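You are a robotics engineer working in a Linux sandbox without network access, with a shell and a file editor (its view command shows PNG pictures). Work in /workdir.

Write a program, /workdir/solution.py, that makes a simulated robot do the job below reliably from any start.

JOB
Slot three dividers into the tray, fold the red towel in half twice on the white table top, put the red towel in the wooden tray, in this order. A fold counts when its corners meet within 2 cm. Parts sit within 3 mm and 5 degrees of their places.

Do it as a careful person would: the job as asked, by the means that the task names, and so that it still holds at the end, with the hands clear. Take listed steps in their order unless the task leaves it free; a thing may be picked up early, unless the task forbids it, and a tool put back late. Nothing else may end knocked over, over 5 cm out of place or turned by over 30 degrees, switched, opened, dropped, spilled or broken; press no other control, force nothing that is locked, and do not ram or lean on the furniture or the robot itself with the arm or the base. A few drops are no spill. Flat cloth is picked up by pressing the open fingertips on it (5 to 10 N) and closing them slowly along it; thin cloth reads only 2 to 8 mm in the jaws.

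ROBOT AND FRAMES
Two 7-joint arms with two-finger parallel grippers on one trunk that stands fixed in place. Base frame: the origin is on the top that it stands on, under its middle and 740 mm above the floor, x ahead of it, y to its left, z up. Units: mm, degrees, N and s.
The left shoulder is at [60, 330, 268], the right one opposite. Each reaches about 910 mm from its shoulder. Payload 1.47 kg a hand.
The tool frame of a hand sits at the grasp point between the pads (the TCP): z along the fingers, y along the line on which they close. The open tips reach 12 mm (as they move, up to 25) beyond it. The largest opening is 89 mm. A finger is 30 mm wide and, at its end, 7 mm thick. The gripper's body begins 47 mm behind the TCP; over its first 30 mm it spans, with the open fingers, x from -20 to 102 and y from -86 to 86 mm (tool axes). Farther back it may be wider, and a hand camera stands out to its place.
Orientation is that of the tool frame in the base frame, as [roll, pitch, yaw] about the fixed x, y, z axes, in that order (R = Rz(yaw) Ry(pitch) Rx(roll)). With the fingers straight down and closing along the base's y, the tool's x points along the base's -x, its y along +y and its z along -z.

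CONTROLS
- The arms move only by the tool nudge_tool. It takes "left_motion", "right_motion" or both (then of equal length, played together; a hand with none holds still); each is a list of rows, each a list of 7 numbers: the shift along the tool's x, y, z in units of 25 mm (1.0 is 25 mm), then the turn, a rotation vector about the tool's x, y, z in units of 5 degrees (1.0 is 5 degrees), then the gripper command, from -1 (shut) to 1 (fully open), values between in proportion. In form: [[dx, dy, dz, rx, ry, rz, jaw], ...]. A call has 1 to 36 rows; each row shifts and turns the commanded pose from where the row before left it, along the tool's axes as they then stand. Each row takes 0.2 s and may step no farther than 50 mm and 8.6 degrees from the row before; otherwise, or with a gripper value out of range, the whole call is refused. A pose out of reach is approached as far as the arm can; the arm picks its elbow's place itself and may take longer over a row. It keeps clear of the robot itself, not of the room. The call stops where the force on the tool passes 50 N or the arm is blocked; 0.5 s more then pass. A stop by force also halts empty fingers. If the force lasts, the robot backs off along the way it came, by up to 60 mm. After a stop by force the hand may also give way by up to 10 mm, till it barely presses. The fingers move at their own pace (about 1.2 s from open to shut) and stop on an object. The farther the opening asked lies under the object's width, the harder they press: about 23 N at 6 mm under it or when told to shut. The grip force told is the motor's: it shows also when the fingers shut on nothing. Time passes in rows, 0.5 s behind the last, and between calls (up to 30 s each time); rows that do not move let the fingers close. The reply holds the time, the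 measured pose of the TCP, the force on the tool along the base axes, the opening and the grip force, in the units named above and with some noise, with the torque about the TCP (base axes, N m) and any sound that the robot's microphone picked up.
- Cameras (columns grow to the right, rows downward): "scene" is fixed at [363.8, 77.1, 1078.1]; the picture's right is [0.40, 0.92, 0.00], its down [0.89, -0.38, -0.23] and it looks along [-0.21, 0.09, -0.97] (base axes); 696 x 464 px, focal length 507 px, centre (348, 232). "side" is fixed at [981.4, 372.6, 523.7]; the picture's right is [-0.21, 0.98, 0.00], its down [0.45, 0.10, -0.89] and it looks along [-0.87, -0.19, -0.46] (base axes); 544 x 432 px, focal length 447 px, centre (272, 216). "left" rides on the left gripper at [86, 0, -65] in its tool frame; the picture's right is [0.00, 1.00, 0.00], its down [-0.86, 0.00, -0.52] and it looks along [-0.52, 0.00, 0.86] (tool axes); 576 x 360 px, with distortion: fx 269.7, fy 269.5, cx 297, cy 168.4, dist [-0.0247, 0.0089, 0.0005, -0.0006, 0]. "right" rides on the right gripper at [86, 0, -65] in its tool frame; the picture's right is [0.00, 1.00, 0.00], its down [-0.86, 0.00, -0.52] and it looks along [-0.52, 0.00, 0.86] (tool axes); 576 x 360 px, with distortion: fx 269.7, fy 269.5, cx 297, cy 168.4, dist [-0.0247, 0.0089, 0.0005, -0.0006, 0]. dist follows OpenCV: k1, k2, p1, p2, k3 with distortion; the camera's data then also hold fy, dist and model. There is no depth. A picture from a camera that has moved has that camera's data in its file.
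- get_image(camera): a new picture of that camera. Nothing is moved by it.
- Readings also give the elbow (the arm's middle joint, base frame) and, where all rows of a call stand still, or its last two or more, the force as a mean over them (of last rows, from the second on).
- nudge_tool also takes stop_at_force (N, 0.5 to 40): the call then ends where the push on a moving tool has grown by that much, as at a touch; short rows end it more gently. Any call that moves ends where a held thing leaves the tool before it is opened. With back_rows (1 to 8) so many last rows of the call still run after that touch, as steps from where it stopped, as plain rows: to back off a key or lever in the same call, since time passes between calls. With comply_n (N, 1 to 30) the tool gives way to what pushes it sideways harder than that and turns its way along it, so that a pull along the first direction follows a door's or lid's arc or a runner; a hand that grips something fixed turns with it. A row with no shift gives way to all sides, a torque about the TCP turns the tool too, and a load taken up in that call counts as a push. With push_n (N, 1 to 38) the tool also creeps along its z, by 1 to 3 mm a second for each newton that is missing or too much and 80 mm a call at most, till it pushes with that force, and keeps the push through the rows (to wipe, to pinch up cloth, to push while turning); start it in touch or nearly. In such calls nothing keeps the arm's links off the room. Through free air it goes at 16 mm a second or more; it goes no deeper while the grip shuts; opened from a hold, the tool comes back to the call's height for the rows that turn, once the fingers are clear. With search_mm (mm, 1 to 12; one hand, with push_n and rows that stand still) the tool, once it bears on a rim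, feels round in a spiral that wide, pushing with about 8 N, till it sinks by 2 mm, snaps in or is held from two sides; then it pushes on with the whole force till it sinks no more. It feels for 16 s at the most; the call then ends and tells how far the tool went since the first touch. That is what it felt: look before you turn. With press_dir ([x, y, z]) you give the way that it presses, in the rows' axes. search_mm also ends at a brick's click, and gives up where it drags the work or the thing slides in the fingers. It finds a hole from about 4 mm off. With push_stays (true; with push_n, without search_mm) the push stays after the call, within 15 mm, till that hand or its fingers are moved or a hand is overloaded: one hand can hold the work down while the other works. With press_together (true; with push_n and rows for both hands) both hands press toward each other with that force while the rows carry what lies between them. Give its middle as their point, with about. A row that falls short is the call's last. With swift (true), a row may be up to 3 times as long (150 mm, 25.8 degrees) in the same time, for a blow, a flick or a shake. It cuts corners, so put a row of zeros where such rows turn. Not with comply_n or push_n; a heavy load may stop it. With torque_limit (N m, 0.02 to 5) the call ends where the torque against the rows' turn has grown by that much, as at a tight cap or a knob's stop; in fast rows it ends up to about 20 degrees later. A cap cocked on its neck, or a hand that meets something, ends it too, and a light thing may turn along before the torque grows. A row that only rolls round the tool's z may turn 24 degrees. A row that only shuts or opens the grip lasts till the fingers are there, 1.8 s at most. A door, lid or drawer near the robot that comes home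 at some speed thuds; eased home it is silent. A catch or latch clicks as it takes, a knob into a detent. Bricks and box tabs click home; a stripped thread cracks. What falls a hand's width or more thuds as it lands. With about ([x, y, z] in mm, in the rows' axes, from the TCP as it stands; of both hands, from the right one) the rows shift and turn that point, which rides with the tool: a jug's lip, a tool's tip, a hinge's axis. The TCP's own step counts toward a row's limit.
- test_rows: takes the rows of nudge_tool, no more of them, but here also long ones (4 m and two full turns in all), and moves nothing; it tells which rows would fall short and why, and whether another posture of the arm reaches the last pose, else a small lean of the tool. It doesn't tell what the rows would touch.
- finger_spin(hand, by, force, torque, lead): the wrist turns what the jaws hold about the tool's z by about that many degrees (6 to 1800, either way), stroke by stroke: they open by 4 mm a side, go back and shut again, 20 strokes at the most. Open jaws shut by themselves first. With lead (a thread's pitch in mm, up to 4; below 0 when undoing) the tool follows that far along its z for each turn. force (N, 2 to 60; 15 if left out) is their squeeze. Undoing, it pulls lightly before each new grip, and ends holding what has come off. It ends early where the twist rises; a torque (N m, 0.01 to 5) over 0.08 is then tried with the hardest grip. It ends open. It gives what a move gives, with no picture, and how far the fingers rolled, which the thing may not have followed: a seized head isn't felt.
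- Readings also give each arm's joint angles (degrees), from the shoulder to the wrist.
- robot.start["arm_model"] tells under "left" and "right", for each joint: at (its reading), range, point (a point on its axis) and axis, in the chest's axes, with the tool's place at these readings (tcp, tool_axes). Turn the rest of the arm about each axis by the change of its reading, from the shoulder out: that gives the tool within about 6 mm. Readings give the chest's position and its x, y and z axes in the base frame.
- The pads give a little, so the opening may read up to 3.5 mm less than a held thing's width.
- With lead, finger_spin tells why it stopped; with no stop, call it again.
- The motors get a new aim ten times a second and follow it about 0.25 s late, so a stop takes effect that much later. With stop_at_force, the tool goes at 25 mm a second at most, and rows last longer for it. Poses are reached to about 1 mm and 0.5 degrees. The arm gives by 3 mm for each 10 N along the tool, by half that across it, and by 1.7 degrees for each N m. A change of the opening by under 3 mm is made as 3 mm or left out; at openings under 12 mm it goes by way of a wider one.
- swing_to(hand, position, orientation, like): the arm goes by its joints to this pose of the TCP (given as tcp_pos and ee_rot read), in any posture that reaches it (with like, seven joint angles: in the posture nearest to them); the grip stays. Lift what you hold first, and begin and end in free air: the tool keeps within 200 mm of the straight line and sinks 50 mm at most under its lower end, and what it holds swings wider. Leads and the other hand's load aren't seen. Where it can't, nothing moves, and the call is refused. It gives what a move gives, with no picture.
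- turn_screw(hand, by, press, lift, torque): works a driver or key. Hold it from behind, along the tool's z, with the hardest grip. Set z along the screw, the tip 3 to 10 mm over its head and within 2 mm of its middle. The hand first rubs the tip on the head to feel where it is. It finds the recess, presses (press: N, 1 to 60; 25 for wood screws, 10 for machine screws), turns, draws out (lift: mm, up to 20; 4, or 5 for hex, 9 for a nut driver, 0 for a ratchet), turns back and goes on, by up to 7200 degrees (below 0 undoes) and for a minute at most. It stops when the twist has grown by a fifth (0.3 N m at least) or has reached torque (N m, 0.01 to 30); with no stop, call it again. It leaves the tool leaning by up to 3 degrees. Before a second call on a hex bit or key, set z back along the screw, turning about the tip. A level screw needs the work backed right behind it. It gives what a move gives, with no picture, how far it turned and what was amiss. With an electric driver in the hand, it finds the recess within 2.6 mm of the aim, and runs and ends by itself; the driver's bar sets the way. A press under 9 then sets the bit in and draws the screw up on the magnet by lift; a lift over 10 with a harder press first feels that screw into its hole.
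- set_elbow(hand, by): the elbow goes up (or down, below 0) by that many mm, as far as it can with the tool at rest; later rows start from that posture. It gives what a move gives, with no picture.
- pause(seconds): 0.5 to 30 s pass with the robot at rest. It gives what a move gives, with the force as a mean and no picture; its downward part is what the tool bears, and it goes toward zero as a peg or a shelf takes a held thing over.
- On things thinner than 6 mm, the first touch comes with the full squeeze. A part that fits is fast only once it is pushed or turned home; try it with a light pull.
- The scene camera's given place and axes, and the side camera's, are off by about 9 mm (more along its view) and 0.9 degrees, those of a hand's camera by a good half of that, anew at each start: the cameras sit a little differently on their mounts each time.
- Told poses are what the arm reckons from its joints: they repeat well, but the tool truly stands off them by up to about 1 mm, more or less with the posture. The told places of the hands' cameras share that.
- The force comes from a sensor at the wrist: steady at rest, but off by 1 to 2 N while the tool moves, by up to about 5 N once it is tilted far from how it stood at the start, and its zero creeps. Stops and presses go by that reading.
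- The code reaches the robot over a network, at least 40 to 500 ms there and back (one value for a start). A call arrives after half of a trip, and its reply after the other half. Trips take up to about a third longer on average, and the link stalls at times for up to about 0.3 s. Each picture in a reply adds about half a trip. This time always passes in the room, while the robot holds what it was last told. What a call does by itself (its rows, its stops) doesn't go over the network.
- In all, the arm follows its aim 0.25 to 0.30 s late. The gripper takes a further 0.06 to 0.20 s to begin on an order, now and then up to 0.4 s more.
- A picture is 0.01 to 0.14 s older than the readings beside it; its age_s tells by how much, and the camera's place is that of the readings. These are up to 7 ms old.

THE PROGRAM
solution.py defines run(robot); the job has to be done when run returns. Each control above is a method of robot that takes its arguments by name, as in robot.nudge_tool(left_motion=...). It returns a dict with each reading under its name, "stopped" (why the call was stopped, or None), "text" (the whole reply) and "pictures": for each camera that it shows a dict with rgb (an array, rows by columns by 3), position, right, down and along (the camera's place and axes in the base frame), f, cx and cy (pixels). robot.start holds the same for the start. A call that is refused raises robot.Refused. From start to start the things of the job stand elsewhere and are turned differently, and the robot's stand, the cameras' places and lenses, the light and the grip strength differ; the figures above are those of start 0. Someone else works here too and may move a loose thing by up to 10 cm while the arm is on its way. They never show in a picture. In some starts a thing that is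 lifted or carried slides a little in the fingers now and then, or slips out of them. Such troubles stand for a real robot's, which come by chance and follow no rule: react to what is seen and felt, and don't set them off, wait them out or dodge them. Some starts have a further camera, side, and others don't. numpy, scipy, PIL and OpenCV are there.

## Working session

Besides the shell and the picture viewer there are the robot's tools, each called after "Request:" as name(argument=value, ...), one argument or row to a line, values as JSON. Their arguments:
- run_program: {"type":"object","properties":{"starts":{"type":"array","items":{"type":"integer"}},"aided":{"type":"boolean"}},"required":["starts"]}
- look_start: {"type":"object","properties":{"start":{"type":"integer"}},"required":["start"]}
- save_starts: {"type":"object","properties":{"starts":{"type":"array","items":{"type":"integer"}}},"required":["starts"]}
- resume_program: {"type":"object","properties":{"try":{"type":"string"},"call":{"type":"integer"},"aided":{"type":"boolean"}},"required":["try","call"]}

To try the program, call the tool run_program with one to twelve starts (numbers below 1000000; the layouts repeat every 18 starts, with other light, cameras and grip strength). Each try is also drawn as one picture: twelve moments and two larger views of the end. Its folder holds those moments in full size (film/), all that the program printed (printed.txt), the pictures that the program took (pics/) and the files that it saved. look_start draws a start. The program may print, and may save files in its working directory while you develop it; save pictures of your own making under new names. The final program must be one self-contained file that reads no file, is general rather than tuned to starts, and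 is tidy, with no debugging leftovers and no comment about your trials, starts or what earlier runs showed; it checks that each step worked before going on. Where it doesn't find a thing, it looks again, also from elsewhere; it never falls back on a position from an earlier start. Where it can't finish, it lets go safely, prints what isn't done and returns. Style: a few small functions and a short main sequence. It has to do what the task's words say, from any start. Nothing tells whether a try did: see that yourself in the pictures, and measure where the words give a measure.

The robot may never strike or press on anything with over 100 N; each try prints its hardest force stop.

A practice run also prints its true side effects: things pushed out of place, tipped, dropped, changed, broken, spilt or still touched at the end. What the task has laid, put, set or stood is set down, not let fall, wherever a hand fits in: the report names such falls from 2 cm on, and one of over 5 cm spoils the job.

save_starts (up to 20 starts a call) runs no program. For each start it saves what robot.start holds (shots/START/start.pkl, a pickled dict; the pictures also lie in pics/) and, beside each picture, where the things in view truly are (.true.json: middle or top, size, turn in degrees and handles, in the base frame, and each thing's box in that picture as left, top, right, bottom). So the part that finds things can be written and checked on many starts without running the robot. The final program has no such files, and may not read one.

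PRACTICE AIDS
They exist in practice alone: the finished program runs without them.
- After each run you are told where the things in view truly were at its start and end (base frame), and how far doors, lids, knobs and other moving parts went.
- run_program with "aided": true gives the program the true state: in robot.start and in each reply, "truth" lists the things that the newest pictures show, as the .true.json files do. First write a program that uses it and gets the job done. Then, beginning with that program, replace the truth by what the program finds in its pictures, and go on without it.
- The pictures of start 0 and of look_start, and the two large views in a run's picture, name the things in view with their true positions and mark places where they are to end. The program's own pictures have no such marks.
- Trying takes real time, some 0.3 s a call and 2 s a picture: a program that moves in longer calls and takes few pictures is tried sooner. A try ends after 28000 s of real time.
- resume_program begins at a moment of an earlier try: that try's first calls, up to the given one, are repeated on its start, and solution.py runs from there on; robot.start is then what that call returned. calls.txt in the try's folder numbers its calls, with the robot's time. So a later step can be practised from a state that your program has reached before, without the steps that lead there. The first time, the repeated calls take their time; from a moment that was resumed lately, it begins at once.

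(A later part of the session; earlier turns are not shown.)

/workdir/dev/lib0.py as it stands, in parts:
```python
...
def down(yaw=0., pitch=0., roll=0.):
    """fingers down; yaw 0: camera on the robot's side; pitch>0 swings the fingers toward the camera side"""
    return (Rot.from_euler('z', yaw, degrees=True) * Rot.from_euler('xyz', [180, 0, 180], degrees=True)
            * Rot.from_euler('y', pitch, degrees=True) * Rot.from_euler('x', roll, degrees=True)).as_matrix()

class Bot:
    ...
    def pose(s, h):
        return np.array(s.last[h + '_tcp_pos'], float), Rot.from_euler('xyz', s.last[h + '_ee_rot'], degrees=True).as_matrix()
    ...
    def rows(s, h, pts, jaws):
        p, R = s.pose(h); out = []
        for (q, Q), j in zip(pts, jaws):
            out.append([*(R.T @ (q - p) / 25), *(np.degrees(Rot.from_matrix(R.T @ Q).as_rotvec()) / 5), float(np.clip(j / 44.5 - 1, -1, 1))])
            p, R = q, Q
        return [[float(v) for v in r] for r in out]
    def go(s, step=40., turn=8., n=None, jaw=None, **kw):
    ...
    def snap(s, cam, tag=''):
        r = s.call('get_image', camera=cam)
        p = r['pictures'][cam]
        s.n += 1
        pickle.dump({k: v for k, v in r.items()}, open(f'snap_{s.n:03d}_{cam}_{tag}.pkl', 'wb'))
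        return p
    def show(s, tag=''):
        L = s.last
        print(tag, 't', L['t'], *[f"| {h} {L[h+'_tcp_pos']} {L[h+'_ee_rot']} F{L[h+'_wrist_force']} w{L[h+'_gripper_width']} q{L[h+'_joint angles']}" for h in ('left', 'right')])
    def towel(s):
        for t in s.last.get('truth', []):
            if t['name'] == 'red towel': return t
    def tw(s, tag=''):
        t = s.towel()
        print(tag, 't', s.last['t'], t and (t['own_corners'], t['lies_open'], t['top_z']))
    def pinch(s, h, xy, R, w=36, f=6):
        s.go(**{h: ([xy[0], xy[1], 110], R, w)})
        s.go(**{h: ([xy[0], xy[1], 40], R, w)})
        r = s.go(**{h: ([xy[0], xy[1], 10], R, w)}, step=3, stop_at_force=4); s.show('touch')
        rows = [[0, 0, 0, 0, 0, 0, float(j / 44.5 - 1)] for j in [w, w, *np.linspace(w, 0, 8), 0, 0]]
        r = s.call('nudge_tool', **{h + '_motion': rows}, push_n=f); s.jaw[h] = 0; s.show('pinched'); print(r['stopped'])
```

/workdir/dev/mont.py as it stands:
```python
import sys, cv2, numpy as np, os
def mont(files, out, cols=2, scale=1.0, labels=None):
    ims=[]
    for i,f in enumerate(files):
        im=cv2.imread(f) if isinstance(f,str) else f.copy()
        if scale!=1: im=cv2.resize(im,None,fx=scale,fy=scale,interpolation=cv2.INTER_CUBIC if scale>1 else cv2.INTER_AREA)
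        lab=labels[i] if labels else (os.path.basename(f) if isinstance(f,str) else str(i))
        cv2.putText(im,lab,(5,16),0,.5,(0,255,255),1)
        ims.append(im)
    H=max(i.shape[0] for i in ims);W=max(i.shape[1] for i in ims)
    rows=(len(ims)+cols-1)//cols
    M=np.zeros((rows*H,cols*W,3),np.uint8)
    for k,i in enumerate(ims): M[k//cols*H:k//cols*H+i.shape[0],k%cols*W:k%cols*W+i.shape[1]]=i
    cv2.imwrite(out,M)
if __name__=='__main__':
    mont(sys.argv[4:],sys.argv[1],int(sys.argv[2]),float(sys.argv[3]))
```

View /workdir/view/a.png

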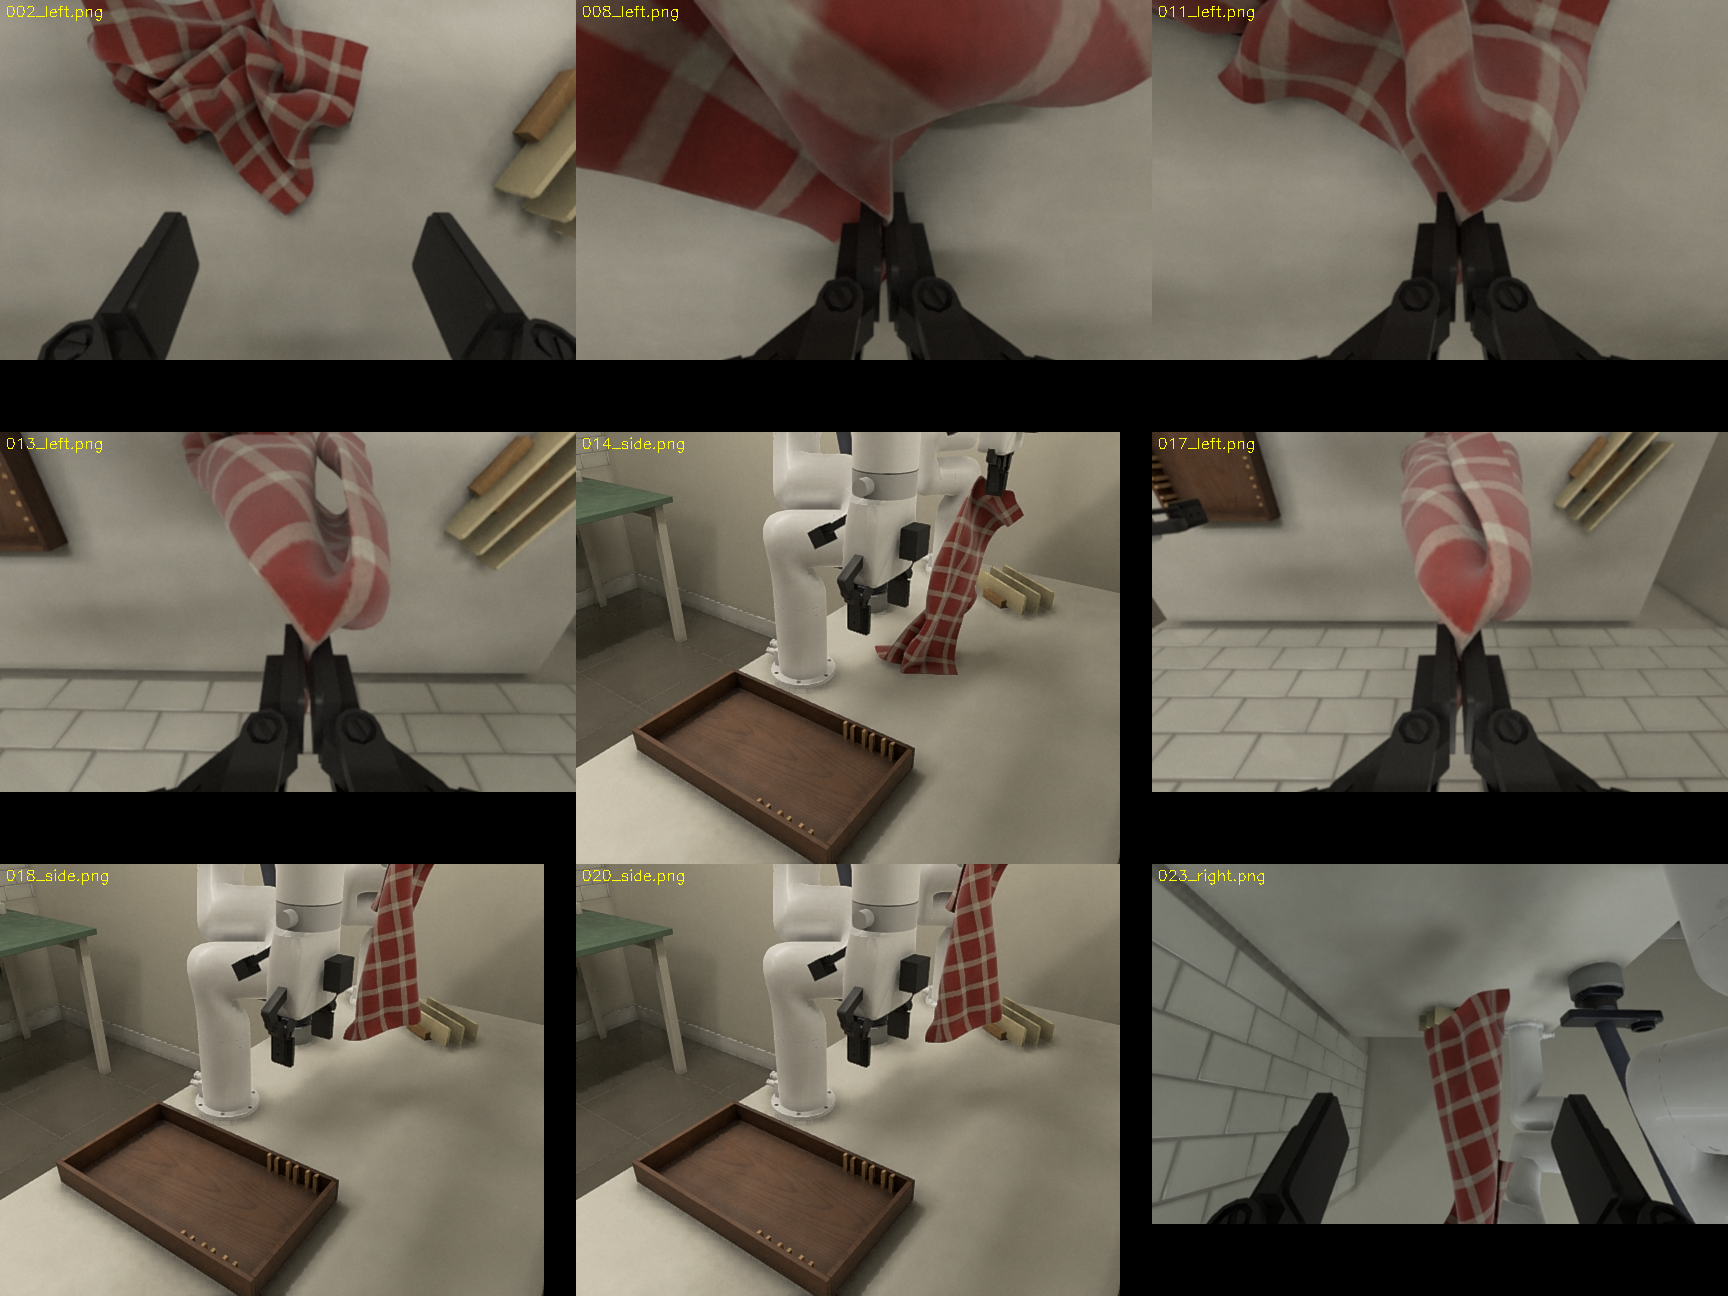

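```bash
cd /workdir/dev && cat > e3.py <<'EOF'
def run(robot):
    b = Bot(robot)
    C = lambda i: np.array(b.towel()['own_corners'][i])
    def inset(i, k):
        d = (np.array(b.towel()['centre']) - C(i))[:2]
        return C(i)[:2] + d / np.linalg.norm(d) * k
    b.tw()
    b.go(left=([330, -60, 200], down(0, 0)), right=([300, -450, 250], down(0)))
    b.pinch('left', inset(2, 5), down(0)); b.tw()
    b.snap('left')
    b.go(left=([350, -20, 80], down(0)), step=15); b.go(left=([400, 50, 80], down(0)), step=15); b.tw(); b.snap('left')
    b.go(right=([*inset(1, 0) + [30, 0], 150], down(0, 20))); b.snap('right')
    b.pinch('right', inset(1, 5), down(0)); b.tw(); b.snap('right')
    p = b.pose('right')[0]
    b.go(right=(p + [0, 0, 60], down(0)), step=15)
    b.go(left=([300, 10, 420], down(0)), right=([300, -290, 420], down(0)), step=25); b.tw(); b.snap('side')
    b.go(left=([300, 110, 420], down(0)), right=([300, -390, 420], down(0)), step=4, stop_at_force=3); b.show(); b.tw(); b.snap('side')
    l, r = b.pose('left')[0], b.pose('right')[0]
    def both(x, z, step=25):
        b.go(left=([x, l[1] - 3, z], down(0)), right=([x, r[1] + 3, z], down(0)), step=step); b.tw()
    both(220, 400); both(220, 320); both(400, 130); b.snap('side'); both(480, 40); b.snap('side'); b.snap('left')
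    b.go(left=(None, None, 50), right=(None, None, 50), n=5); b.tw()
    b.go(left=([420, -50, 300], down(0, 30)), right=([400, -450, 250], down(0))); b.snap('left'); b.tw(); b.snap('side')
EOF
cat lib0.py e3.py > ../solution.py
cat > last.sh <<'EOF'
#!/bin/bash
# usage: last.sh [n] -> prints and montages the n-th last run
cd /workdir; R=$(ls -d runs/* | tail -${1:-1} | head -1); echo $R; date; [ -z "$3" ] && cut -c1-330 $R/printed.txt | grep -v '^STOP stopped in row'
python3 dev/mont.py view/a.png ${2:-3} ${4:-1} $(ls $R/pics/*.png | grep -v 000_)
EOF
chmod +x last.sh
```

```text
(no output)
```

Request:
run_program(
  starts=[7,12,5],
  aided=true,
)

```text
start 7: the program ran to its end; ended at 57 s after 32 calls; force stops 0; side effects: none; picture: runs/004_start7/film.png
truly, at the start (base frame, mm): tray divider middle [302.0, 274.0, 30.0], turned -35.0 degrees; tray divider middle [279.0, 242.0, 30.0], turned -35.0 degrees; tray divider middle [256.0, 209.0, 30.0], turned -35.0 degrees; red towel middle [226.0, -143.0, 21.0], its own corners [[142.0, -225.0, 3.0], [247.0, -241.0, 1.0], [345.0, -54.0, 1.0], [189.0, 11.0, 1.0]], 26% lying open; white table top top [300.0, -200.0, 0.0], turned -90.0 degrees; wooden tray top [126.0, -550.0, 6.0], turned -90.0 degrees; wooden tray middle [178.0, -550.0, 20.0], turned -90.0 degrees
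truly, at the end (base frame, mm): tray divider middle [302.0, 274.0, 30.0], turned -35.0 degrees; tray divider middle [279.0, 242.0, 30.0], turned -35.0 degrees; tray divider middle [256.0, 209.0, 30.0], turned -35.0 degrees; red towel middle [294.0, 73.0, 16.0], its own corners [[291.0, -34.0, 5.0], [192.0, 119.0, 1.0], [492.0, 145.0, 1.0], [304.0, 151.0, 1.0]], 26% lying open; white table top top [300.0, -200.0, 0.0], turned -90.0 degrees; wooden tray top [126.0, -550.0, 6.0], turned -90.0 degrees; wooden tray middle [178.0, -550.0, 20.0], turned -90.0 degrees; slotted block middle [279.0, 242.0, 11.0], turned -35.0 degrees

touch t 6.7 | left [341.1, -57.3, 27.1] [-179.4, 0.0, -180.0] F[0.3, -0.1, 1.2] w35.5 q[38.0, 21.8, 15.7, 127.0, -10.3, 32.0, -118.8] | right [299.9, -449.9, 249.7] [-180.0, 0.0, -180.0] F[0.3, 0.6, 0.2] w88.7 q[-52.6, -45.4, 20.3, 148.4, 14.8, 75.6, 138.2]
pinched t 20.4 | left [342.0, -59.2, 27.0] [-179.5, 0.1, -180.0] F[-0.3, -0.3, 6.3] w2.5 q[38.0, 22.1, 15.8, 126.5, -10.7, 32.1, -118.3] | right [299.9, -449.9, 249.7] [-180.0, 0.0, -180.0] F[0.0, 0.5, 0.1] w88.7 q[-52.6, -45.4, 20.3, 148.4, 14.8, 75.6, 138.2]
None
 t 20.4 ([[142.0, -225.0, 3.0], [247.0, -241.0, 1.0], [351.0, -44.0, 1.0], [189.0, 11.0, 1.0]], 0.25, 68.0)
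 t 24.2 ([[140.0, -246.0, 5.0], [242.0, -233.0, 1.0], [410.0, 74.0, 16.0], [196.0, 57.0, 1.0]], 0.39, 81.0)
touch t 31.0 | left [400.1, 50.2, 81.1] [-179.9, 0.1, -180.0] F[-0.2, -0.2, -0.3] w2.5 q[25.0, 8.3, 14.5, 134.2, -3.4, 37.7, -138.0] | right [245.6, -229.4, 104.3] [179.7, -1.4, -180.0] F[0.1, 0.2, 0.1] w35.5 q[-10.9, -58.7, 46.1, 172.4, 43.4, 65.6, 175.0]
pinched t 31.8 | left [400.1, 50.1, 81.1] [-179.9, 0.2, -180.0] F[-0.1, -0.1, -0.2] w2.5 q[25.0, 8.3, 14.5, 134.2, -3.4, 37.7, -138.0] | right [245.9, -229.5, 103.2] [179.7, -1.4, -180.0] F[-0.1, 0.1, -0.2] w35.5 q[-10.9, -58.6, 46.3, 172.4, 43.5, 65.4, 175.0]
None
 t 31.8 ([[141.0, -246.0, 5.0], [242.0, -233.0, 1.0], [409.0, 74.0, 16.0], [196.0, 57.0, 1.0]], 0.39, 81.0)
 t 37.2 ([[213.0, -106.0, 1.0], [234.0, 44.0, 1.0], [349.0, 8.0, 355.0], [316.0, 24.0, 213.0]], 0.13, 416.0)
 t 43.3 | left [299.3, 110.6, 419.7] [180.0, 0.0, -179.9] F[0.0, 0.1, -0.4] w2.5 q[28.2, -27.1, 9.8, 110.5, 4.4, 96.3, -142.5] | right [299.1, -389.2, 420.2] [-179.9, 0.0, -179.9] F[-0.2, 0.3, -0.2] w0.0 q[-45.7, -43.7, 16.5, 119.0, 11.5, 103.2, 149.0]
 t 43.3 ([[256.0, -29.0, 1.0], [226.0, 117.0, 1.0], [350.0, 107.0, 356.0], [326.0, 126.0, 216.0]], 0.13, 417.0)
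 t 44.9 ([[261.0, -33.0, 3.0], [194.0, 123.0, 1.0], [272.0, 108.0, 337.0], [234.0, 146.0, 194.0]], 0.13, 397.0)
 t 46.4 ([[272.0, -38.0, 5.0], [195.0, 123.0, 1.0], [272.0, 108.0, 258.0], [237.0, 142.0, 114.0]], 0.15, 317.0)
 t 49.3 ([[268.0, -40.0, 3.0], [193.0, 123.0, 3.0], [428.0, 136.0, 67.0], [254.0, 125.0, 1.0]], 0.21, 127.0)
 t 51.2 ([[291.0, -34.0, 5.0], [192.0, 119.0, 1.0], [493.0, 147.0, 1.0], [305.0, 150.0, 1.0]], 0.26, 46.0)
 t 54.1 ([[291.0, -34.0, 5.0], [192.0, 119.0, 1.0], [492.0, 145.0, 1.0], [304.0, 151.0, 1.0]], 0.26, 46.0)
 t 56.5 ([[291.0, -34.0, 5.0], [192.0, 119.0, 1.0], [492.0, 145.0, 1.0], [304.0, 151.0, 1.0]], 0.26, 46.0)

start 12: the program ran to its end; ended at 66 s after 32 calls; force stops 0; side effects: none; picture: runs/004_start12/film.png
truly, at the start (base frame, mm): tray divider middle [264.0, 251.0, 30.0], turned -23.0 degrees; tray divider middle [248.0, 214.0, 30.0], turned -23.0 degrees; tray divider middle [233.0, 177.0, 30.0], turned -23.0 degrees; red towel middle [256.0, -124.0, 19.0], its own corners [[168.0, -205.0, 1.0], [268.0, -232.0, 1.0], [390.0, -51.0, 1.0], [231.0, 59.0, 1.0]], 30% lying open; white table top top [300.0, -200.0, 0.0], turned -90.0 degrees; wooden tray top [126.0, -550.0, 6.0], turned -90.0 degrees; slotted block middle [248.0, 214.0, 11.0], turned -23.0 degrees; wooden tray middle [178.0, -550.0, 20.0], turned -90.0 degrees
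truly, at the end (base frame, mm): tray divider middle [264.0, 251.0, 30.0], turned -23.0 degrees; tray divider middle [248.0, 214.0, 30.0], turned -23.0 degrees; tray divider middle [233.0, 177.0, 30.0], turned -23.0 degrees; red towel middle [292.0, 80.0, 16.0], its own corners [[216.0, -59.0, 3.0], [250.0, 96.0, 1.0], [488.0, 133.0, 8.0], [286.0, 116.0, 27.0]], 28% lying open; white table top top [300.0, -200.0, 0.0], turned -90.0 degrees; wooden tray top [126.0, -550.0, 6.0], turned -90.0 degrees; wooden tray middle [178.0, -550.0, 20.0], turned -90.0 degrees; slotted block middle [248.0, 214.0, 11.0], turned -23.0 degrees
 the tool got
touch t 7.1 | left [386.0, -53.8, 27.7] [-179.7, 0.1, -179.9] F[0.1, -0.2, 1.6] w36.0 q[33.8, 25.4, 15.9, 121.0, -11.8, 34.7, -122.0] | right [299.3, -449.8, 250.5] [180.0, 0.0, -180.0] F[-0.1, -0.1, 0.1] w88.7 q[-54.9, -46.1, 21.9, 148.2, 16.1, 76.3, 136.8]
pinched t 12.6 | left [386.7, -55.4, 27.2] [-179.5, 0.1, 179.9] F[-0.1, -0.8, 6.6] w2.5 q[33.5, 25.6, 16.2, 120.8, -11.8, 34.5, -122.2] | right [299.3, -449.7, 250.5] [180.0, 0.0, -180.0] F[0.0, -0.1, 0.2] w88.7 q[-54.9, -46.1, 21.9, 148.2, 16.1, 76.3, 136.8]
None
 t 12.6 ([[168.0, -205.0, 1.0], [268.0, -232.0, 1.0], [396.0, -31.0, 1.0], [231.0, 60.0, 1.0]], 0.29, 66.0)
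 t 17.6 ([[168.0, -206.0, 1.0], [267.0, -232.0, 1.0], [435.0, 62.0, 38.0], [241.0, 78.0, 1.0]], 0.35, 72.0)
touch t 32.1 | left [400.4, 50.1, 80.7] [179.8, -0.1, 179.8] F[0.0, 0.1, -0.1] w2.5 q[23.0, 8.6, 16.4, 133.8, -4.1, 38.3, -137.7] | right [267.7, -226.0, 86.2] [-179.8, -0.2, -179.9] F[0.0, -0.2, 0.1] w36.0 q[-13.3, -48.1, 49.7, 171.1, 44.2, 54.3, 175.1]
pinched t 33.4 | left [400.5, 50.1, 80.7] [179.8, -0.1, 179.8] F[-0.1, 0.2, 0.0] w2.5 q[23.0, 8.6, 16.4, 133.8, -4.1, 38.3, -137.7] | right [267.6, -226.0, 86.2] [-179.8, -0.2, -179.9] F[-0.1, -0.1, 0.1] w36.0 q[-13.3, -48.1, 49.7, 171.1, 44.2, 54.3, 175.1]
None
 t 33.4 ([[168.0, -206.0, 1.0], [267.0, -232.0, 1.0], [435.0, 62.0, 38.0], [241.0, 78.0, 1.0]], 0.35, 72.0)
 t 40.0 ([[170.0, -115.0, 4.0], [277.0, 24.0, 1.0], [337.0, 17.0, 382.0], [302.0, -3.0, 179.0]], 0.18, 409.0)
 t 46.7 | left [299.0, 110.9, 419.5] [179.9, 0.2, 179.9] F[0.0, 0.1, -0.2] w2.5 q[26.5, -27.4, 11.1, 110.6, 4.9, 96.2, -143.2] | right [300.2, -389.8, 420.3] [179.7, 0.0, -179.8] F[0.1, 0.1, 0.2] w0.0 q[-44.4, -43.0, 15.7, 118.8, 11.2, 103.0, 149.6]
 t 46.7 ([[193.0, -45.0, 3.0], [282.0, 94.0, 1.0], [337.0, 118.0, 383.0], [312.0, 90.0, 181.0]], 0.19, 410.0)
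 t 49.2 ([[199.0, -52.0, 7.0], [246.0, 97.0, 1.0], [257.0, 117.0, 362.0], [210.0, 147.0, 159.0]], 0.2, 390.0)
 t 51.1 ([[206.0, -57.0, 4.0], [248.0, 97.0, 1.0], [257.0, 118.0, 281.0], [229.0, 140.0, 83.0]], 0.21, 310.0)
 t 54.4 ([[207.0, -57.0, 2.0], [248.0, 97.0, 1.0], [420.0, 133.0, 86.0], [264.0, 124.0, 31.0]], 0.22, 121.0)
 t 57.2 ([[216.0, -59.0, 3.0], [251.0, 96.0, 1.0], [489.0, 135.0, 4.0], [285.0, 116.0, 27.0]], 0.27, 58.0)
 t 61.5 ([[216.0, -59.0, 3.0], [250.0, 96.0, 1.0], [488.0, 133.0, 8.0], [286.0, 116.0, 27.0]], 0.28, 58.0)
 t 64.3 ([[216.0, -59.0, 3.0], [250.0, 96.0, 1.0], [488.0, 133.0, 8.0], [286.0, 116.0, 27.0]], 0.28, 58.0)

start 5: the program ran to its end; ended at 58 s after 32 calls; force stops 0; side effects: none; picture: runs/004_start5/film.png
truly, at the start (base frame, mm): tray divider middle [172.0, 185.0, 30.0], turned 5.0 degrees; tray divider middle [175.0, 145.0, 30.0], turned 5.0 degrees; tray divider middle [179.0, 105.0, 30.0], turned 5.0 degrees; red towel middle [281.0, -111.0, 21.0], its own corners [[197.0, -195.0, 1.0], [283.0, -211.0, 1.0], [407.0, -25.0, 1.0], [284.0, 44.0, 1.0]], 25% lying open; white table top top [300.0, -200.0, 0.0], turned -90.0 degrees; wooden tray top [125.0, -550.0, 6.0], turned -90.0 degrees; wooden tray middle [178.0, -550.0, 20.0], turned -90.0 degrees; slotted block middle [175.0, 145.0, 11.0], turned 5.0 degrees
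truly, at the end (base frame, mm): tray divider middle [172.0, 185.0, 30.0], turned 5.0 degrees; tray divider middle [175.0, 145.0, 30.0], turned 5.0 degrees; tray divider middle [179.0, 105.0, 30.0], turned 5.0 degrees; red towel middle [298.0, 72.0, 21.0], its own corners [[263.0, -51.0, 1.0], [250.0, 90.0, 1.0], [448.0, 85.0, 1.0], [279.0, 122.0, 13.0]], 25% lying open; white table top top [300.0, -200.0, 0.0], turned -90.0 degrees; wooden tray top [125.0, -550.0, 6.0], turned -90.0 degrees; wooden tray middle [178.0, -550.0, 20.0], turned -90.0 degrees; slotted block middle [175.0, 145.0, 11.0], turned 5.0 degrees
 along as the tool got
touch t 7.0 | left [402.6, -27.9, 27.3] [-179.9, 0.2, 180.0] F[0.4, 0.1, 1.3] w35.8 q[31.9, 24.1, 14.3, 122.9, -10.5, 33.9, -126.3] | right [300.4, -450.1, 250.0] [-180.0, 0.0, 180.0] F[0.2, -0.1, 0.2] w89.0 q[-55.4, -46.1, 22.5, 148.2, 16.5, 76.2, 136.6]
pinched t 11.9 | left [403.5, -29.0, 27.1] [-179.5, 0.1, 180.0] F[-0.3, 0.7, 7.3] w1.9 q[31.5, 24.3, 14.6, 122.7, -10.3, 33.6, -126.7] | right [300.3, -450.1, 250.1] [-180.0, 0.0, 180.0] F[0.2, -0.1, 0.2] w89.0 q[-55.4, -46.1, 22.5, 148.2, 16.5, 76.2, 136.6]
None
 t 11.9 ([[197.0, -195.0, 1.0], [283.0, -211.0, 1.0], [410.0, -20.0, 1.0], [284.0, 44.0, 1.0]], 0.25, 61.0)
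 t 16.6 ([[197.0, -195.0, 1.0], [281.0, -211.0, 1.0], [397.0, 79.0, 6.0], [292.0, 53.0, 1.0]], 0.28, 81.0)
touch t 26.0 | left [400.3, 49.5, 80.2] [179.8, 0.2, 180.0] F[-0.1, -0.2, -0.1] w1.9 q[24.2, 8.5, 15.4, 134.0, -4.2, 37.7, -137.3] | right [281.1, -205.2, 62.3] [180.0, 0.2, 179.7] F[0.0, 0.1, 0.1] w35.5 q[-22.3, -42.1, 63.6, 167.8, 53.3, 48.4, 172.6]
pinched t 27.7 | left [400.3, 49.5, 80.2] [179.8, 0.2, 180.0] F[-0.1, 0.0, -0.1] w1.9 q[24.2, 8.5, 15.4, 134.0, -4.2, 37.7, -137.3] | right [280.9, -205.3, 56.6] [180.0, 0.1, 179.8] F[-0.2, 0.0, -0.2] w35.5 q[-19.3, -36.5, 60.8, 168.5, 49.5, 43.0, 175.6]
None
 t 27.7 ([[193.0, -190.0, 1.0], [278.0, -213.0, 2.0], [397.0, 79.0, 6.0], [292.0, 53.0, 1.0]], 0.28, 81.0)
 t 34.0 ([[198.0, -124.0, 2.0], [270.0, 47.0, 1.0], [318.0, 16.0, 337.0], [279.0, 36.0, 215.0]], 0.16, 417.0)
 t 40.7 | left [299.3, 110.0, 420.4] [-179.9, 0.0, 180.0] F[-0.1, 0.1, -0.2] w1.9 q[27.5, -27.1, 10.3, 110.3, 4.7, 96.3, -142.8] | right [300.3, -391.2, 419.4] [-180.0, -0.1, 179.8] F[0.3, 0.0, -0.4] w0.0 q[-45.5, -43.2, 16.3, 118.9, 11.3, 103.0, 149.3]
 t 40.7 ([[234.0, -46.0, 1.0], [236.0, 90.0, 1.0], [317.0, 109.0, 337.0], [290.0, 135.0, 217.0]], 0.16, 417.0)
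 t 42.9 ([[242.0, -49.0, 2.0], [235.0, 91.0, 1.0], [233.0, 104.0, 314.0], [188.0, 143.0, 195.0]], 0.18, 397.0)
 t 44.6 ([[244.0, -49.0, 1.0], [241.0, 91.0, 1.0], [238.0, 101.0, 237.0], [203.0, 123.0, 115.0]], 0.2, 318.0)
 t 47.9 ([[243.0, -49.0, 2.0], [242.0, 92.0, 1.0], [402.0, 101.0, 42.0], [246.0, 122.0, 17.0]], 0.22, 127.0)
 t 50.4 ([[263.0, -51.0, 1.0], [250.0, 90.0, 1.0], [450.0, 85.0, 1.0], [279.0, 122.0, 13.0]], 0.25, 69.0)
 t 54.3 ([[263.0, -51.0, 1.0], [250.0, 90.0, 1.0], [448.0, 85.0, 1.0], [279.0, 122.0, 13.0]], 0.25, 70.0)
 t 56.8 ([[263.0, -51.0, 1.0], [250.0, 90.0, 1.0], [448.0, 85.0, 1.0], [279.0, 122.0, 13.0]], 0.25, 70.0)
```

```bash
cd /workdir; dev/last.sh 3 3 q
```

```text
runs/004_start12
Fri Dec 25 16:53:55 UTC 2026
```

View /workdir/view/a.png

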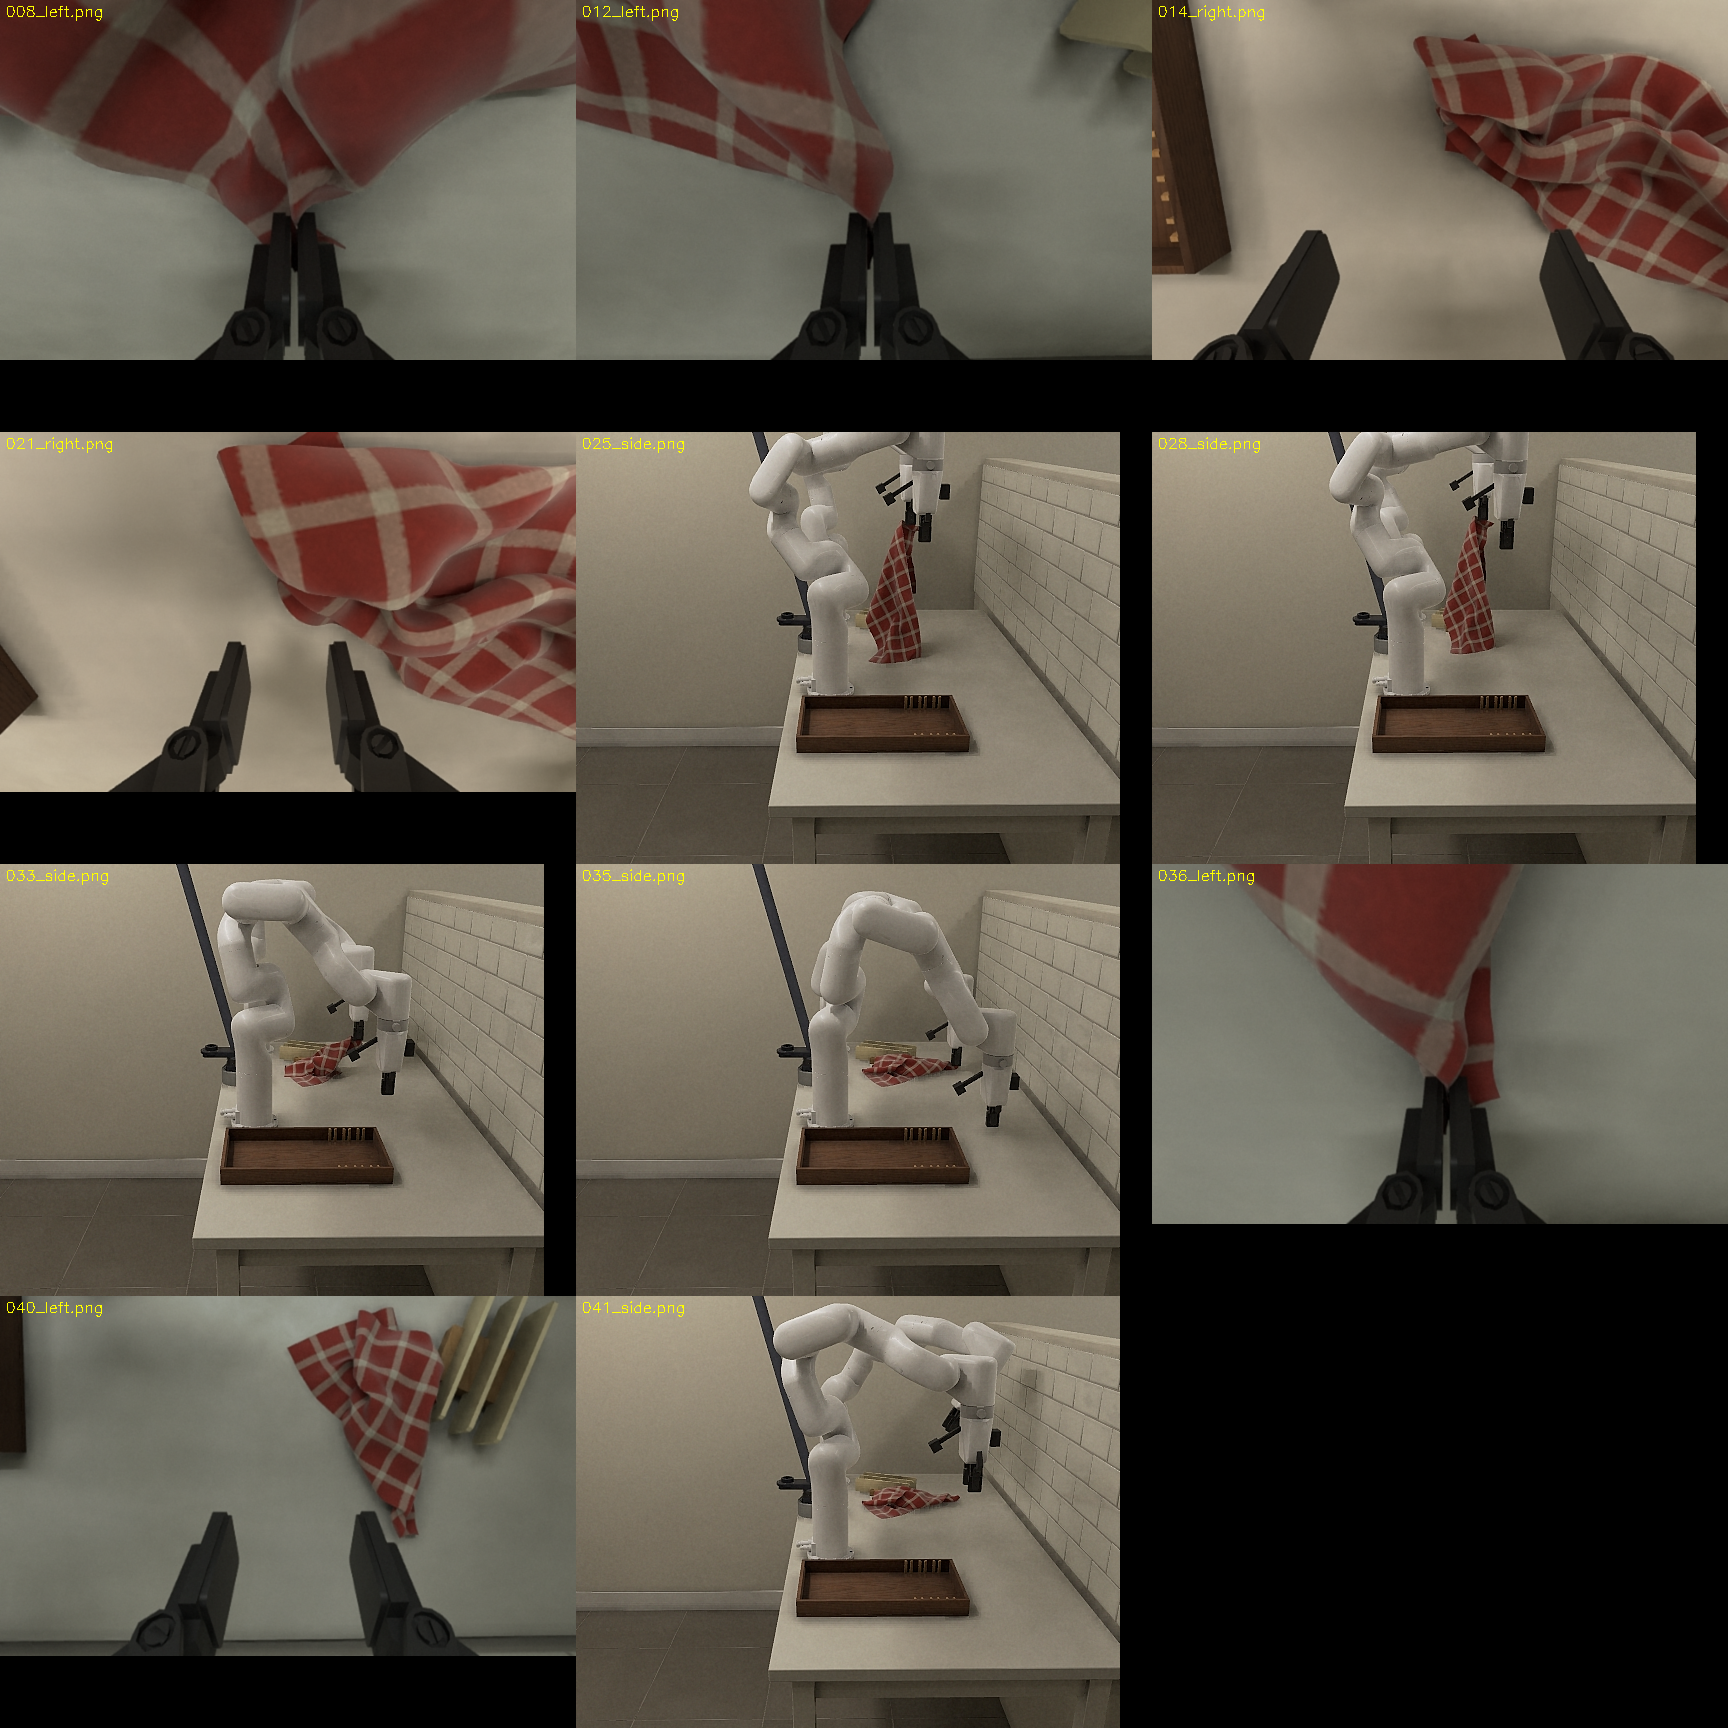

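```bash
cd /workdir/dev && cat > e4.py <<'EOF'
def run(robot):
    b = Bot(robot)
    f = open('log.txt', 'w')
    # left arm, camera outward
    for yaw in (-70, -140, -180):
        b.go(left=([380, 330, 300], down(yaw)), right=([300, -330, 340], down(20)))
    b.go(left=([380, 330, 60], down(180))); b.show()
    def test(p, R):
        r = robot.test_rows(left_motion=b.rows('left', [(np.array(p, float), R)], [80]))
        return r
    r = test([220, 330, 27], down(180)); print(r['text']); print({k: v for k, v in r.items() if k not in ('text', 'truth')})
    for tw in (0, 60, 90, 120, -60, -90, -120):
        for rad in (140, 160, 180, 200, 220, 240):
            r = test([60 + rad, 330, 27], down(180 + tw)); print(tw, rad, r['text'][:300], file=f)
    for tilt in (15, 30):
        for rad in (100, 120, 140, 160, 180):
            r = test([60 + rad, 330, 27], down(180, -tilt)); print('tilt', tilt, rad, r['text'][:300], file=f)
    for rad in (660, 690, 720, 750):
        r = test([60 + rad, 330, 27], down(180)); print('far', rad, r['text'][:300], file=f)
    f.close()
EOF
cat lib0.py e4.py > ../solution.py
```

```text
(no output)
```

Request:
run_program(
  starts=[3],
)

```text
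start 3: the program ran to its end; ended at 22 s after 61 calls; force stops 0; side effects: none; picture: runs/005_start3/film.png
truly, at the start (base frame, mm): tray divider middle [258.0, -259.0, 30.0], turned 168.0 degrees; tray divider middle [267.0, -220.0, 30.0], turned 168.0 degrees; tray divider middle [275.0, -181.0, 30.0], turned 168.0 degrees; red towel middle [214.0, 59.0, 20.0], its own corners [[311.0, 133.0, 1.0], [210.0, 167.0, 1.0], [68.0, -6.0, 1.0], [228.0, -105.0, 1.0]], 30% lying open; white table top top [100.0, 200.0, 0.0], turned 90.0 degrees; wooden tray top [274.0, 550.0, 6.0], turned 90.0 degrees; slotted block middle [267.0, -220.0, 11.0], turned 168.0 degrees; wooden tray middle [222.0, 550.0, 20.0], turned 90.0 degrees
truly, at the end (base frame, mm): tray divider middle [258.0, -259.0, 30.0], turned 168.0 degrees; tray divider middle [267.0, -220.0, 30.0], turned 168.0 degrees; tray divider middle [275.0, -181.0, 30.0], turned 168.0 degrees; red towel middle [214.0, 59.0, 20.0], its own corners [[311.0, 133.0, 1.0], [210.0, 167.0, 1.0], [68.0, -6.0, 1.0], [228.0, -105.0, 1.0]], 30% lying open; wooden tray top [274.0, 550.0, 6.0], turned 90.0 degrees; wooden tray middle [222.0, 550.0, 20.0], turned 90.0 degrees; slotted block middle [267.0, -220.0, 11.0], turned 168.0 degrees
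 t 9.1 | left [379.0, 330.3, 59.6] [-180.0, 0.2, 0.3] F[-0.1, -0.2, 0.1] w88.8 q[-2.8, -8.9, 2.9, 159.2, 0.8, 30.0, -0.3] | right [300.4, -330.8, 340.0] [180.0, 0.0, -160.0] F[0.1, -0.1, 0.2] w88.8 q[62.3, -62.4, -31.4, 133.9, -28.2, 102.9, -160.3]
left hand would fall short: row 1 (row 1: the arm would meet the robot's body; short by 28.0 mm and 0.0 degrees; another posture of the arm reaches the last pose)
{'stopped': None, 'left hand would fall short': "row 1 (row 1: the arm would meet the robot's body; short by 28.0 mm and 0.0 degrees; another posture of the arm reaches the last pose)", 'pictures': {}}
```

```bash
cd /workdir; R=$(ls -d runs/* | tail -1); cut -c1-200 $R/log.txt
```

```text
0 140 left hand would fall short: row 1 (row 1: joint 4 at its end (1 is at the shoulder); short by 45.0 mm and 0.0 degrees; another posture of the arm reaches the last pose)
0 160 left hand would fall short: row 1 (row 1: the arm would meet the robot's body; short by 28.0 mm and 0.0 degrees; another posture of the arm reaches the last pose)
0 180 left hand would fall short: row 1 (row 1: the arm would meet the robot's body; short by 12.0 mm and 0.0 degrees; another posture of the arm reaches the last pose)
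0 200 every row is in reach
0 220 every row is in reach
0 240 every row is in reach
60 140 left hand would fall short: row 1 (row 1: the arm would meet the robot's body; short by 52.0 mm and 18.0 degrees; no clear posture reaches the last pose from here; it does with the tool turned 
60 160 left hand would fall short: row 1 (row 1: the arm would meet the robot's body; short by 31.0 mm and 12.0 degrees; another posture of the arm reaches the last pose)
60 180 left hand would fall short: row 1 (row 1: the arm would meet the robot's body; short by 7.0 mm and 3.0 degrees; another posture of the arm reaches the last pose)
60 200 every row is in reach
60 220 every row is in reach
60 240 every row is in reach
90 140 left hand would fall short: row 1 (row 1: the arm would meet the robot's body; short by 48.0 mm and 23.0 degrees; no clear posture reaches the last pose from here; it does with the tool turned 
90 160 left hand would fall short: row 1 (row 1: the arm would meet the robot's body; short by 29.0 mm and 16.0 degrees; no clear posture reaches the last pose from here; it does with the tool turned 
90 180 left hand would fall short: row 1 (row 1: the arm would meet the robot's body; short by 8.0 mm and 5.0 degrees; another posture of the arm reaches the last pose)
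90 200 every row is in reach
90 220 every row is in reach
90 240 every row is in reach
120 140 left hand would fall short: row 1 (row 1: the arm would meet the robot's body; short by 50.0 mm and 33.0 degrees; no clear posture reaches the last pose from here; it does with the tool turned
120 160 left hand would fall short: row 1 (row 1: the arm would meet the robot's body; short by 31.0 mm and 23.0 degrees; another posture of the arm reaches the last pose)
120 180 every row is in reach
120 200 every row is in reach
120 220 every row is in reach
120 240 every row is in reach
-60 140 left hand would fall short: row 1 (row 1: joint 4 at its end (1 is at the shoulder); short by 45.0 mm and 16.0 degrees; no clear posture reaches the last pose from here; it does with the tool 
-60 160 left hand would fall short: row 1 (row 1: joint 4 at its end (1 is at the shoulder); short by 20.0 mm and 8.0 degrees; another posture of the arm reaches the last pose)
-60 180 every row is in reach
-60 200 every row is in reach
-60 220 every row is in reach
-60 240 every row is in reach
-90 140 left hand would fall short: row 1 (row 1: the arm would meet the robot's body; short by 43.0 mm and 21.0 degrees; no clear posture reaches the last pose from here; it does with the tool turned
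-90 160 left hand would fall short: row 1 (row 1: the arm would meet the robot's body; short by 20.0 mm and 11.0 degrees; no clear posture reaches the last pose from here; it does with the tool turned
-90 180 every row is in reach
-90 200 every row is in reach
-90 220 every row is in reach
-90 240 every row is in reach
-120 140 left hand would fall short: row 1 (row 1: joint 4 at its end (1 is at the shoulder); short by 34.0 mm and 22.0 degrees; no clear posture reaches the last pose from here; it does with the tool
-120 160 left hand would fall short: row 1 (row 1: the arm would meet the robot's body; short by 19.0 mm and 15.0 degrees; another posture of the arm reaches the last pose)
-120 180 every row is in reach
-120 200 every row is in reach
-120 220 every row is in reach
-120 240 every row is in reach
tilt 15 100 left hand would fall short: row 1 (row 1: the arm would meet the robot's body; short by 20.0 mm and 1.0 degrees; no clear posture reaches the last pose from here; it does with the tool tur
tilt 15 120 every row is in reach
tilt 15 140 every row is in reach
tilt 15 160 every row is in reach
tilt 15 180 every row is in reach
tilt 30 100 every row is in reach
tilt 30 120 every row is in reach
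tilt 30 140 every row is in reach
tilt 30 160 every row is in reach
tilt 30 180 every row is in reach
far 660 every row is in reach
far 690 every row is in reach
far 720 every row is in reach
far 750 left hand would fall short: row 1 (row 1: the arm is stretched; short by 25.0 mm and 0.0 degrees; no clear posture reaches the last pose from here; it does with the tool turned by [21.0, -21.0
```

```bash
cd /workdir/dev && cat > lib1.py <<'EOF'
import numpy as np
import cv2
from scipy.spatial.transform import Rotation

HANDS = ('left', 'right')
SHOULDER = {'left': np.array([60., 330.]), 'right': np.array([60., -330.])}
OPEN = 89.


def wrap(angle, period=360.):
    return (angle + period / 2) % period - period / 2


def bearing(v):
    return np.degrees(np.arctan2(v[1], v[0]))


def unit(angle):
    return np.array([np.cos(np.radians(angle)), np.sin(np.radians(angle))])


def attitude(heading, pitch=0.):
    """Tool axes: fingers down, camera side toward `heading`, fingers swung to that side by `pitch`."""
    return Rotation.from_euler('ZXY', [heading, 180, pitch], degrees=True).as_matrix()


class Rig:
    def __init__(self, robot):
        self.robot, self.state = robot, robot.start
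        self.jaw = {hand: OPEN for hand in HANDS}

    def call(self, name, **args):
        reply = getattr(self.robot, name)(**args)
        if 't' in reply:
            self.state = reply
        return reply

    def read(self, hand, what):
        return np.array(self.state[f'{hand}_{what}'], float)

    def axes(self, hand):
        return Rotation.from_euler('xyz', self.read(hand, 'ee_rot'), degrees=True).as_matrix()

    def pose(self, hand):
        """[x, y, z, heading, pitch]"""
        R = self.axes(hand)
        heading = bearing(R[:, 1]) + 90
        return np.r_[self.read(hand, 'tcp_pos'), heading, np.degrees(np.arctan2(R[:2, 2] @ unit(heading), -R[2, 2]))]

    def polar(self, hand, pose):
        v = pose[:2] - SHOULDER[hand]
        return np.array([np.hypot(*v), bearing(v), pose[2], wrap(pose[3] - bearing(v)), pose[4]])

    def path(self, hand, goal, arc, n):
        a, b = self.polar(hand, self.pose(hand)), self.polar(hand, goal)
        s = np.linspace(0, 1, n + 1)[:, None]
        q = a + (b - a) * s
        xy = SHOULDER[hand] + q[:, :1] * unit(q[:, 1]).T if arc else self.pose(hand)[:2] * (1 - s) + goal[:2] * s
        return np.c_[xy, q[:, 2], q[:, 1] + q[:, 3], q[:, 4]]

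    def follow(self, paths, jaws=None, **options):
        rows = {}
        for hand, path in paths.items():
            p, R = self.read(hand, 'tcp_pos'), self.axes(hand)
            rows[hand] = []
            for i, pose in enumerate(path):
                Q = attitude(*pose[3:])
                turn = Rotation.from_matrix(R.T @ Q).as_rotvec(degrees=True)
                jaw = self.jaw[hand] if jaws is None else jaws[hand][i]
                rows[hand].append(np.r_[R.T @ (pose[:3] - p) / 25, turn / 5, 2 * jaw / OPEN - 1].tolist())
                p, R = pose[:3], Q
        for i in range(0, len(path), 36):
            reply = self.call('nudge_tool', **{f'{hand}_motion': r[i:i + 36] for hand, r in rows.items()}, **options)
            if reply['stopped']:
                break
        return reply['stopped']

    def move(self, goals, step=45., arc=False, **options):
        goals = {hand: np.array(goal, float) for hand, goal in goals.items()}
        n = 1
        for hand, goal in goals.items():
            d = np.diff(self.path(hand, goal, arc, 20), axis=0)
            n = max(n, 20 * np.linalg.norm(d[:, :3], axis=1).max() / step, 20 * np.linalg.norm(d[:, 3:], axis=1).max() / 7.5)
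        return self.follow({hand: self.path(hand, goal, arc, int(np.ceil(n)))[1:] for hand, goal in goals.items()}, **options)

    def grip(self, openings, rows=1, **options):
        motions = {}
        for hand, opening in openings.items():
            steps = np.linspace(self.jaw[hand], opening, rows + 1)[1:]
            motions[f'{hand}_motion'] = [[0.] * 6 + [float(2 * s / OPEN - 1)] for s in steps]
            self.jaw[hand] = opening
        return self.call('nudge_tool', **motions, **options)['stopped']

    def view_pose(self, hand, spot, height, twist=0., pitch=20.):
        """Pose that puts the camera `height` above `spot`."""
        heading = bearing(np.array(spot[:2]) - SHOULDER[hand]) + twist
        return np.r_[np.r_[spot[:2], height] - attitude(heading, pitch) @ [86, 0, -65], heading, pitch]
EOF
cat > dbg.py <<'EOF'
import pickle, json, time
np.set_printoptions(precision=1, suppress=True, linewidth=200)
_LOG = open('log.txt', 'w'); _N = [0]
def log(*a): print(*a, file=_LOG, flush=True)
def snap(rig, cam, tag=''):
    r = rig.call('get_image', camera=cam); _N[0] += 1
    pickle.dump(r, open(f'snap_{_N[0]:03d}_{cam}_{tag}.pkl', 'wb'))
    return r['pictures'][cam]
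def show(rig, tag=''):
    log(tag, 't', rig.state['t'], *[f"| {h} {rig.pose(h)} F{rig.state[h+'_wrist_force']} w{rig.state[h+'_gripper_width']} q{[int(v) for v in rig.state[h+'_joint angles']]}" for h in HANDS], (rig.state['stopped'] or '')[:90])
def things(rig, name): return [t for t in rig.state.get('truth', []) if t['name'] == name]
def tw(rig, tag=''):
    t = things(rig, 'red towel')
    log(tag, 't', rig.state['t'], t and (np.array(t[0]['own_corners']).astype(int).tolist(), t[0]['lies_open'], t[0]['top_z']))
EOF
cat > e5.py <<'EOF'
def run(robot):
    g = Rig(robot)
    tray = np.array([t for t in things(g, 'wooden tray') if 'centre' in t][0]['centre'])
    towel = np.array(things(g, 'red towel')[0]['centre'])
    blk = np.mean([t['centre'] for t in things(g, 'tray divider')], 0)
    near, far = HANDS if tray[1] > 0 else HANDS[::-1]
    sg = np.sign(tray[1])
    g.move({h: g.view_pose(h, SHOULDER[h] + [340, 0], 520, 0, 10) for h in HANDS}, arc=True); show(g)
    for h in HANDS: snap(g, h, 'survey')
    g.move({far: g.view_pose(far, towel, 330, 0, 22), near: g.view_pose(near, tray + [60, 0, 0], 420, 0, 10)}, arc=True); show(g)
    snap(g, far, 'towel'); snap(g, near, 'tray')
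    g.move({far: g.view_pose(far, SHOULDER[far] + [340, 0], 520, 0, 10)}, arc=True)
    g.move({near: g.view_pose(near, blk, 260, 0, 22)}, arc=True); show(g)
    snap(g, near, 'block')
EOF
cat lib1.py dbg.py e5.py > ../solution.py
```

```text
(no output)
```

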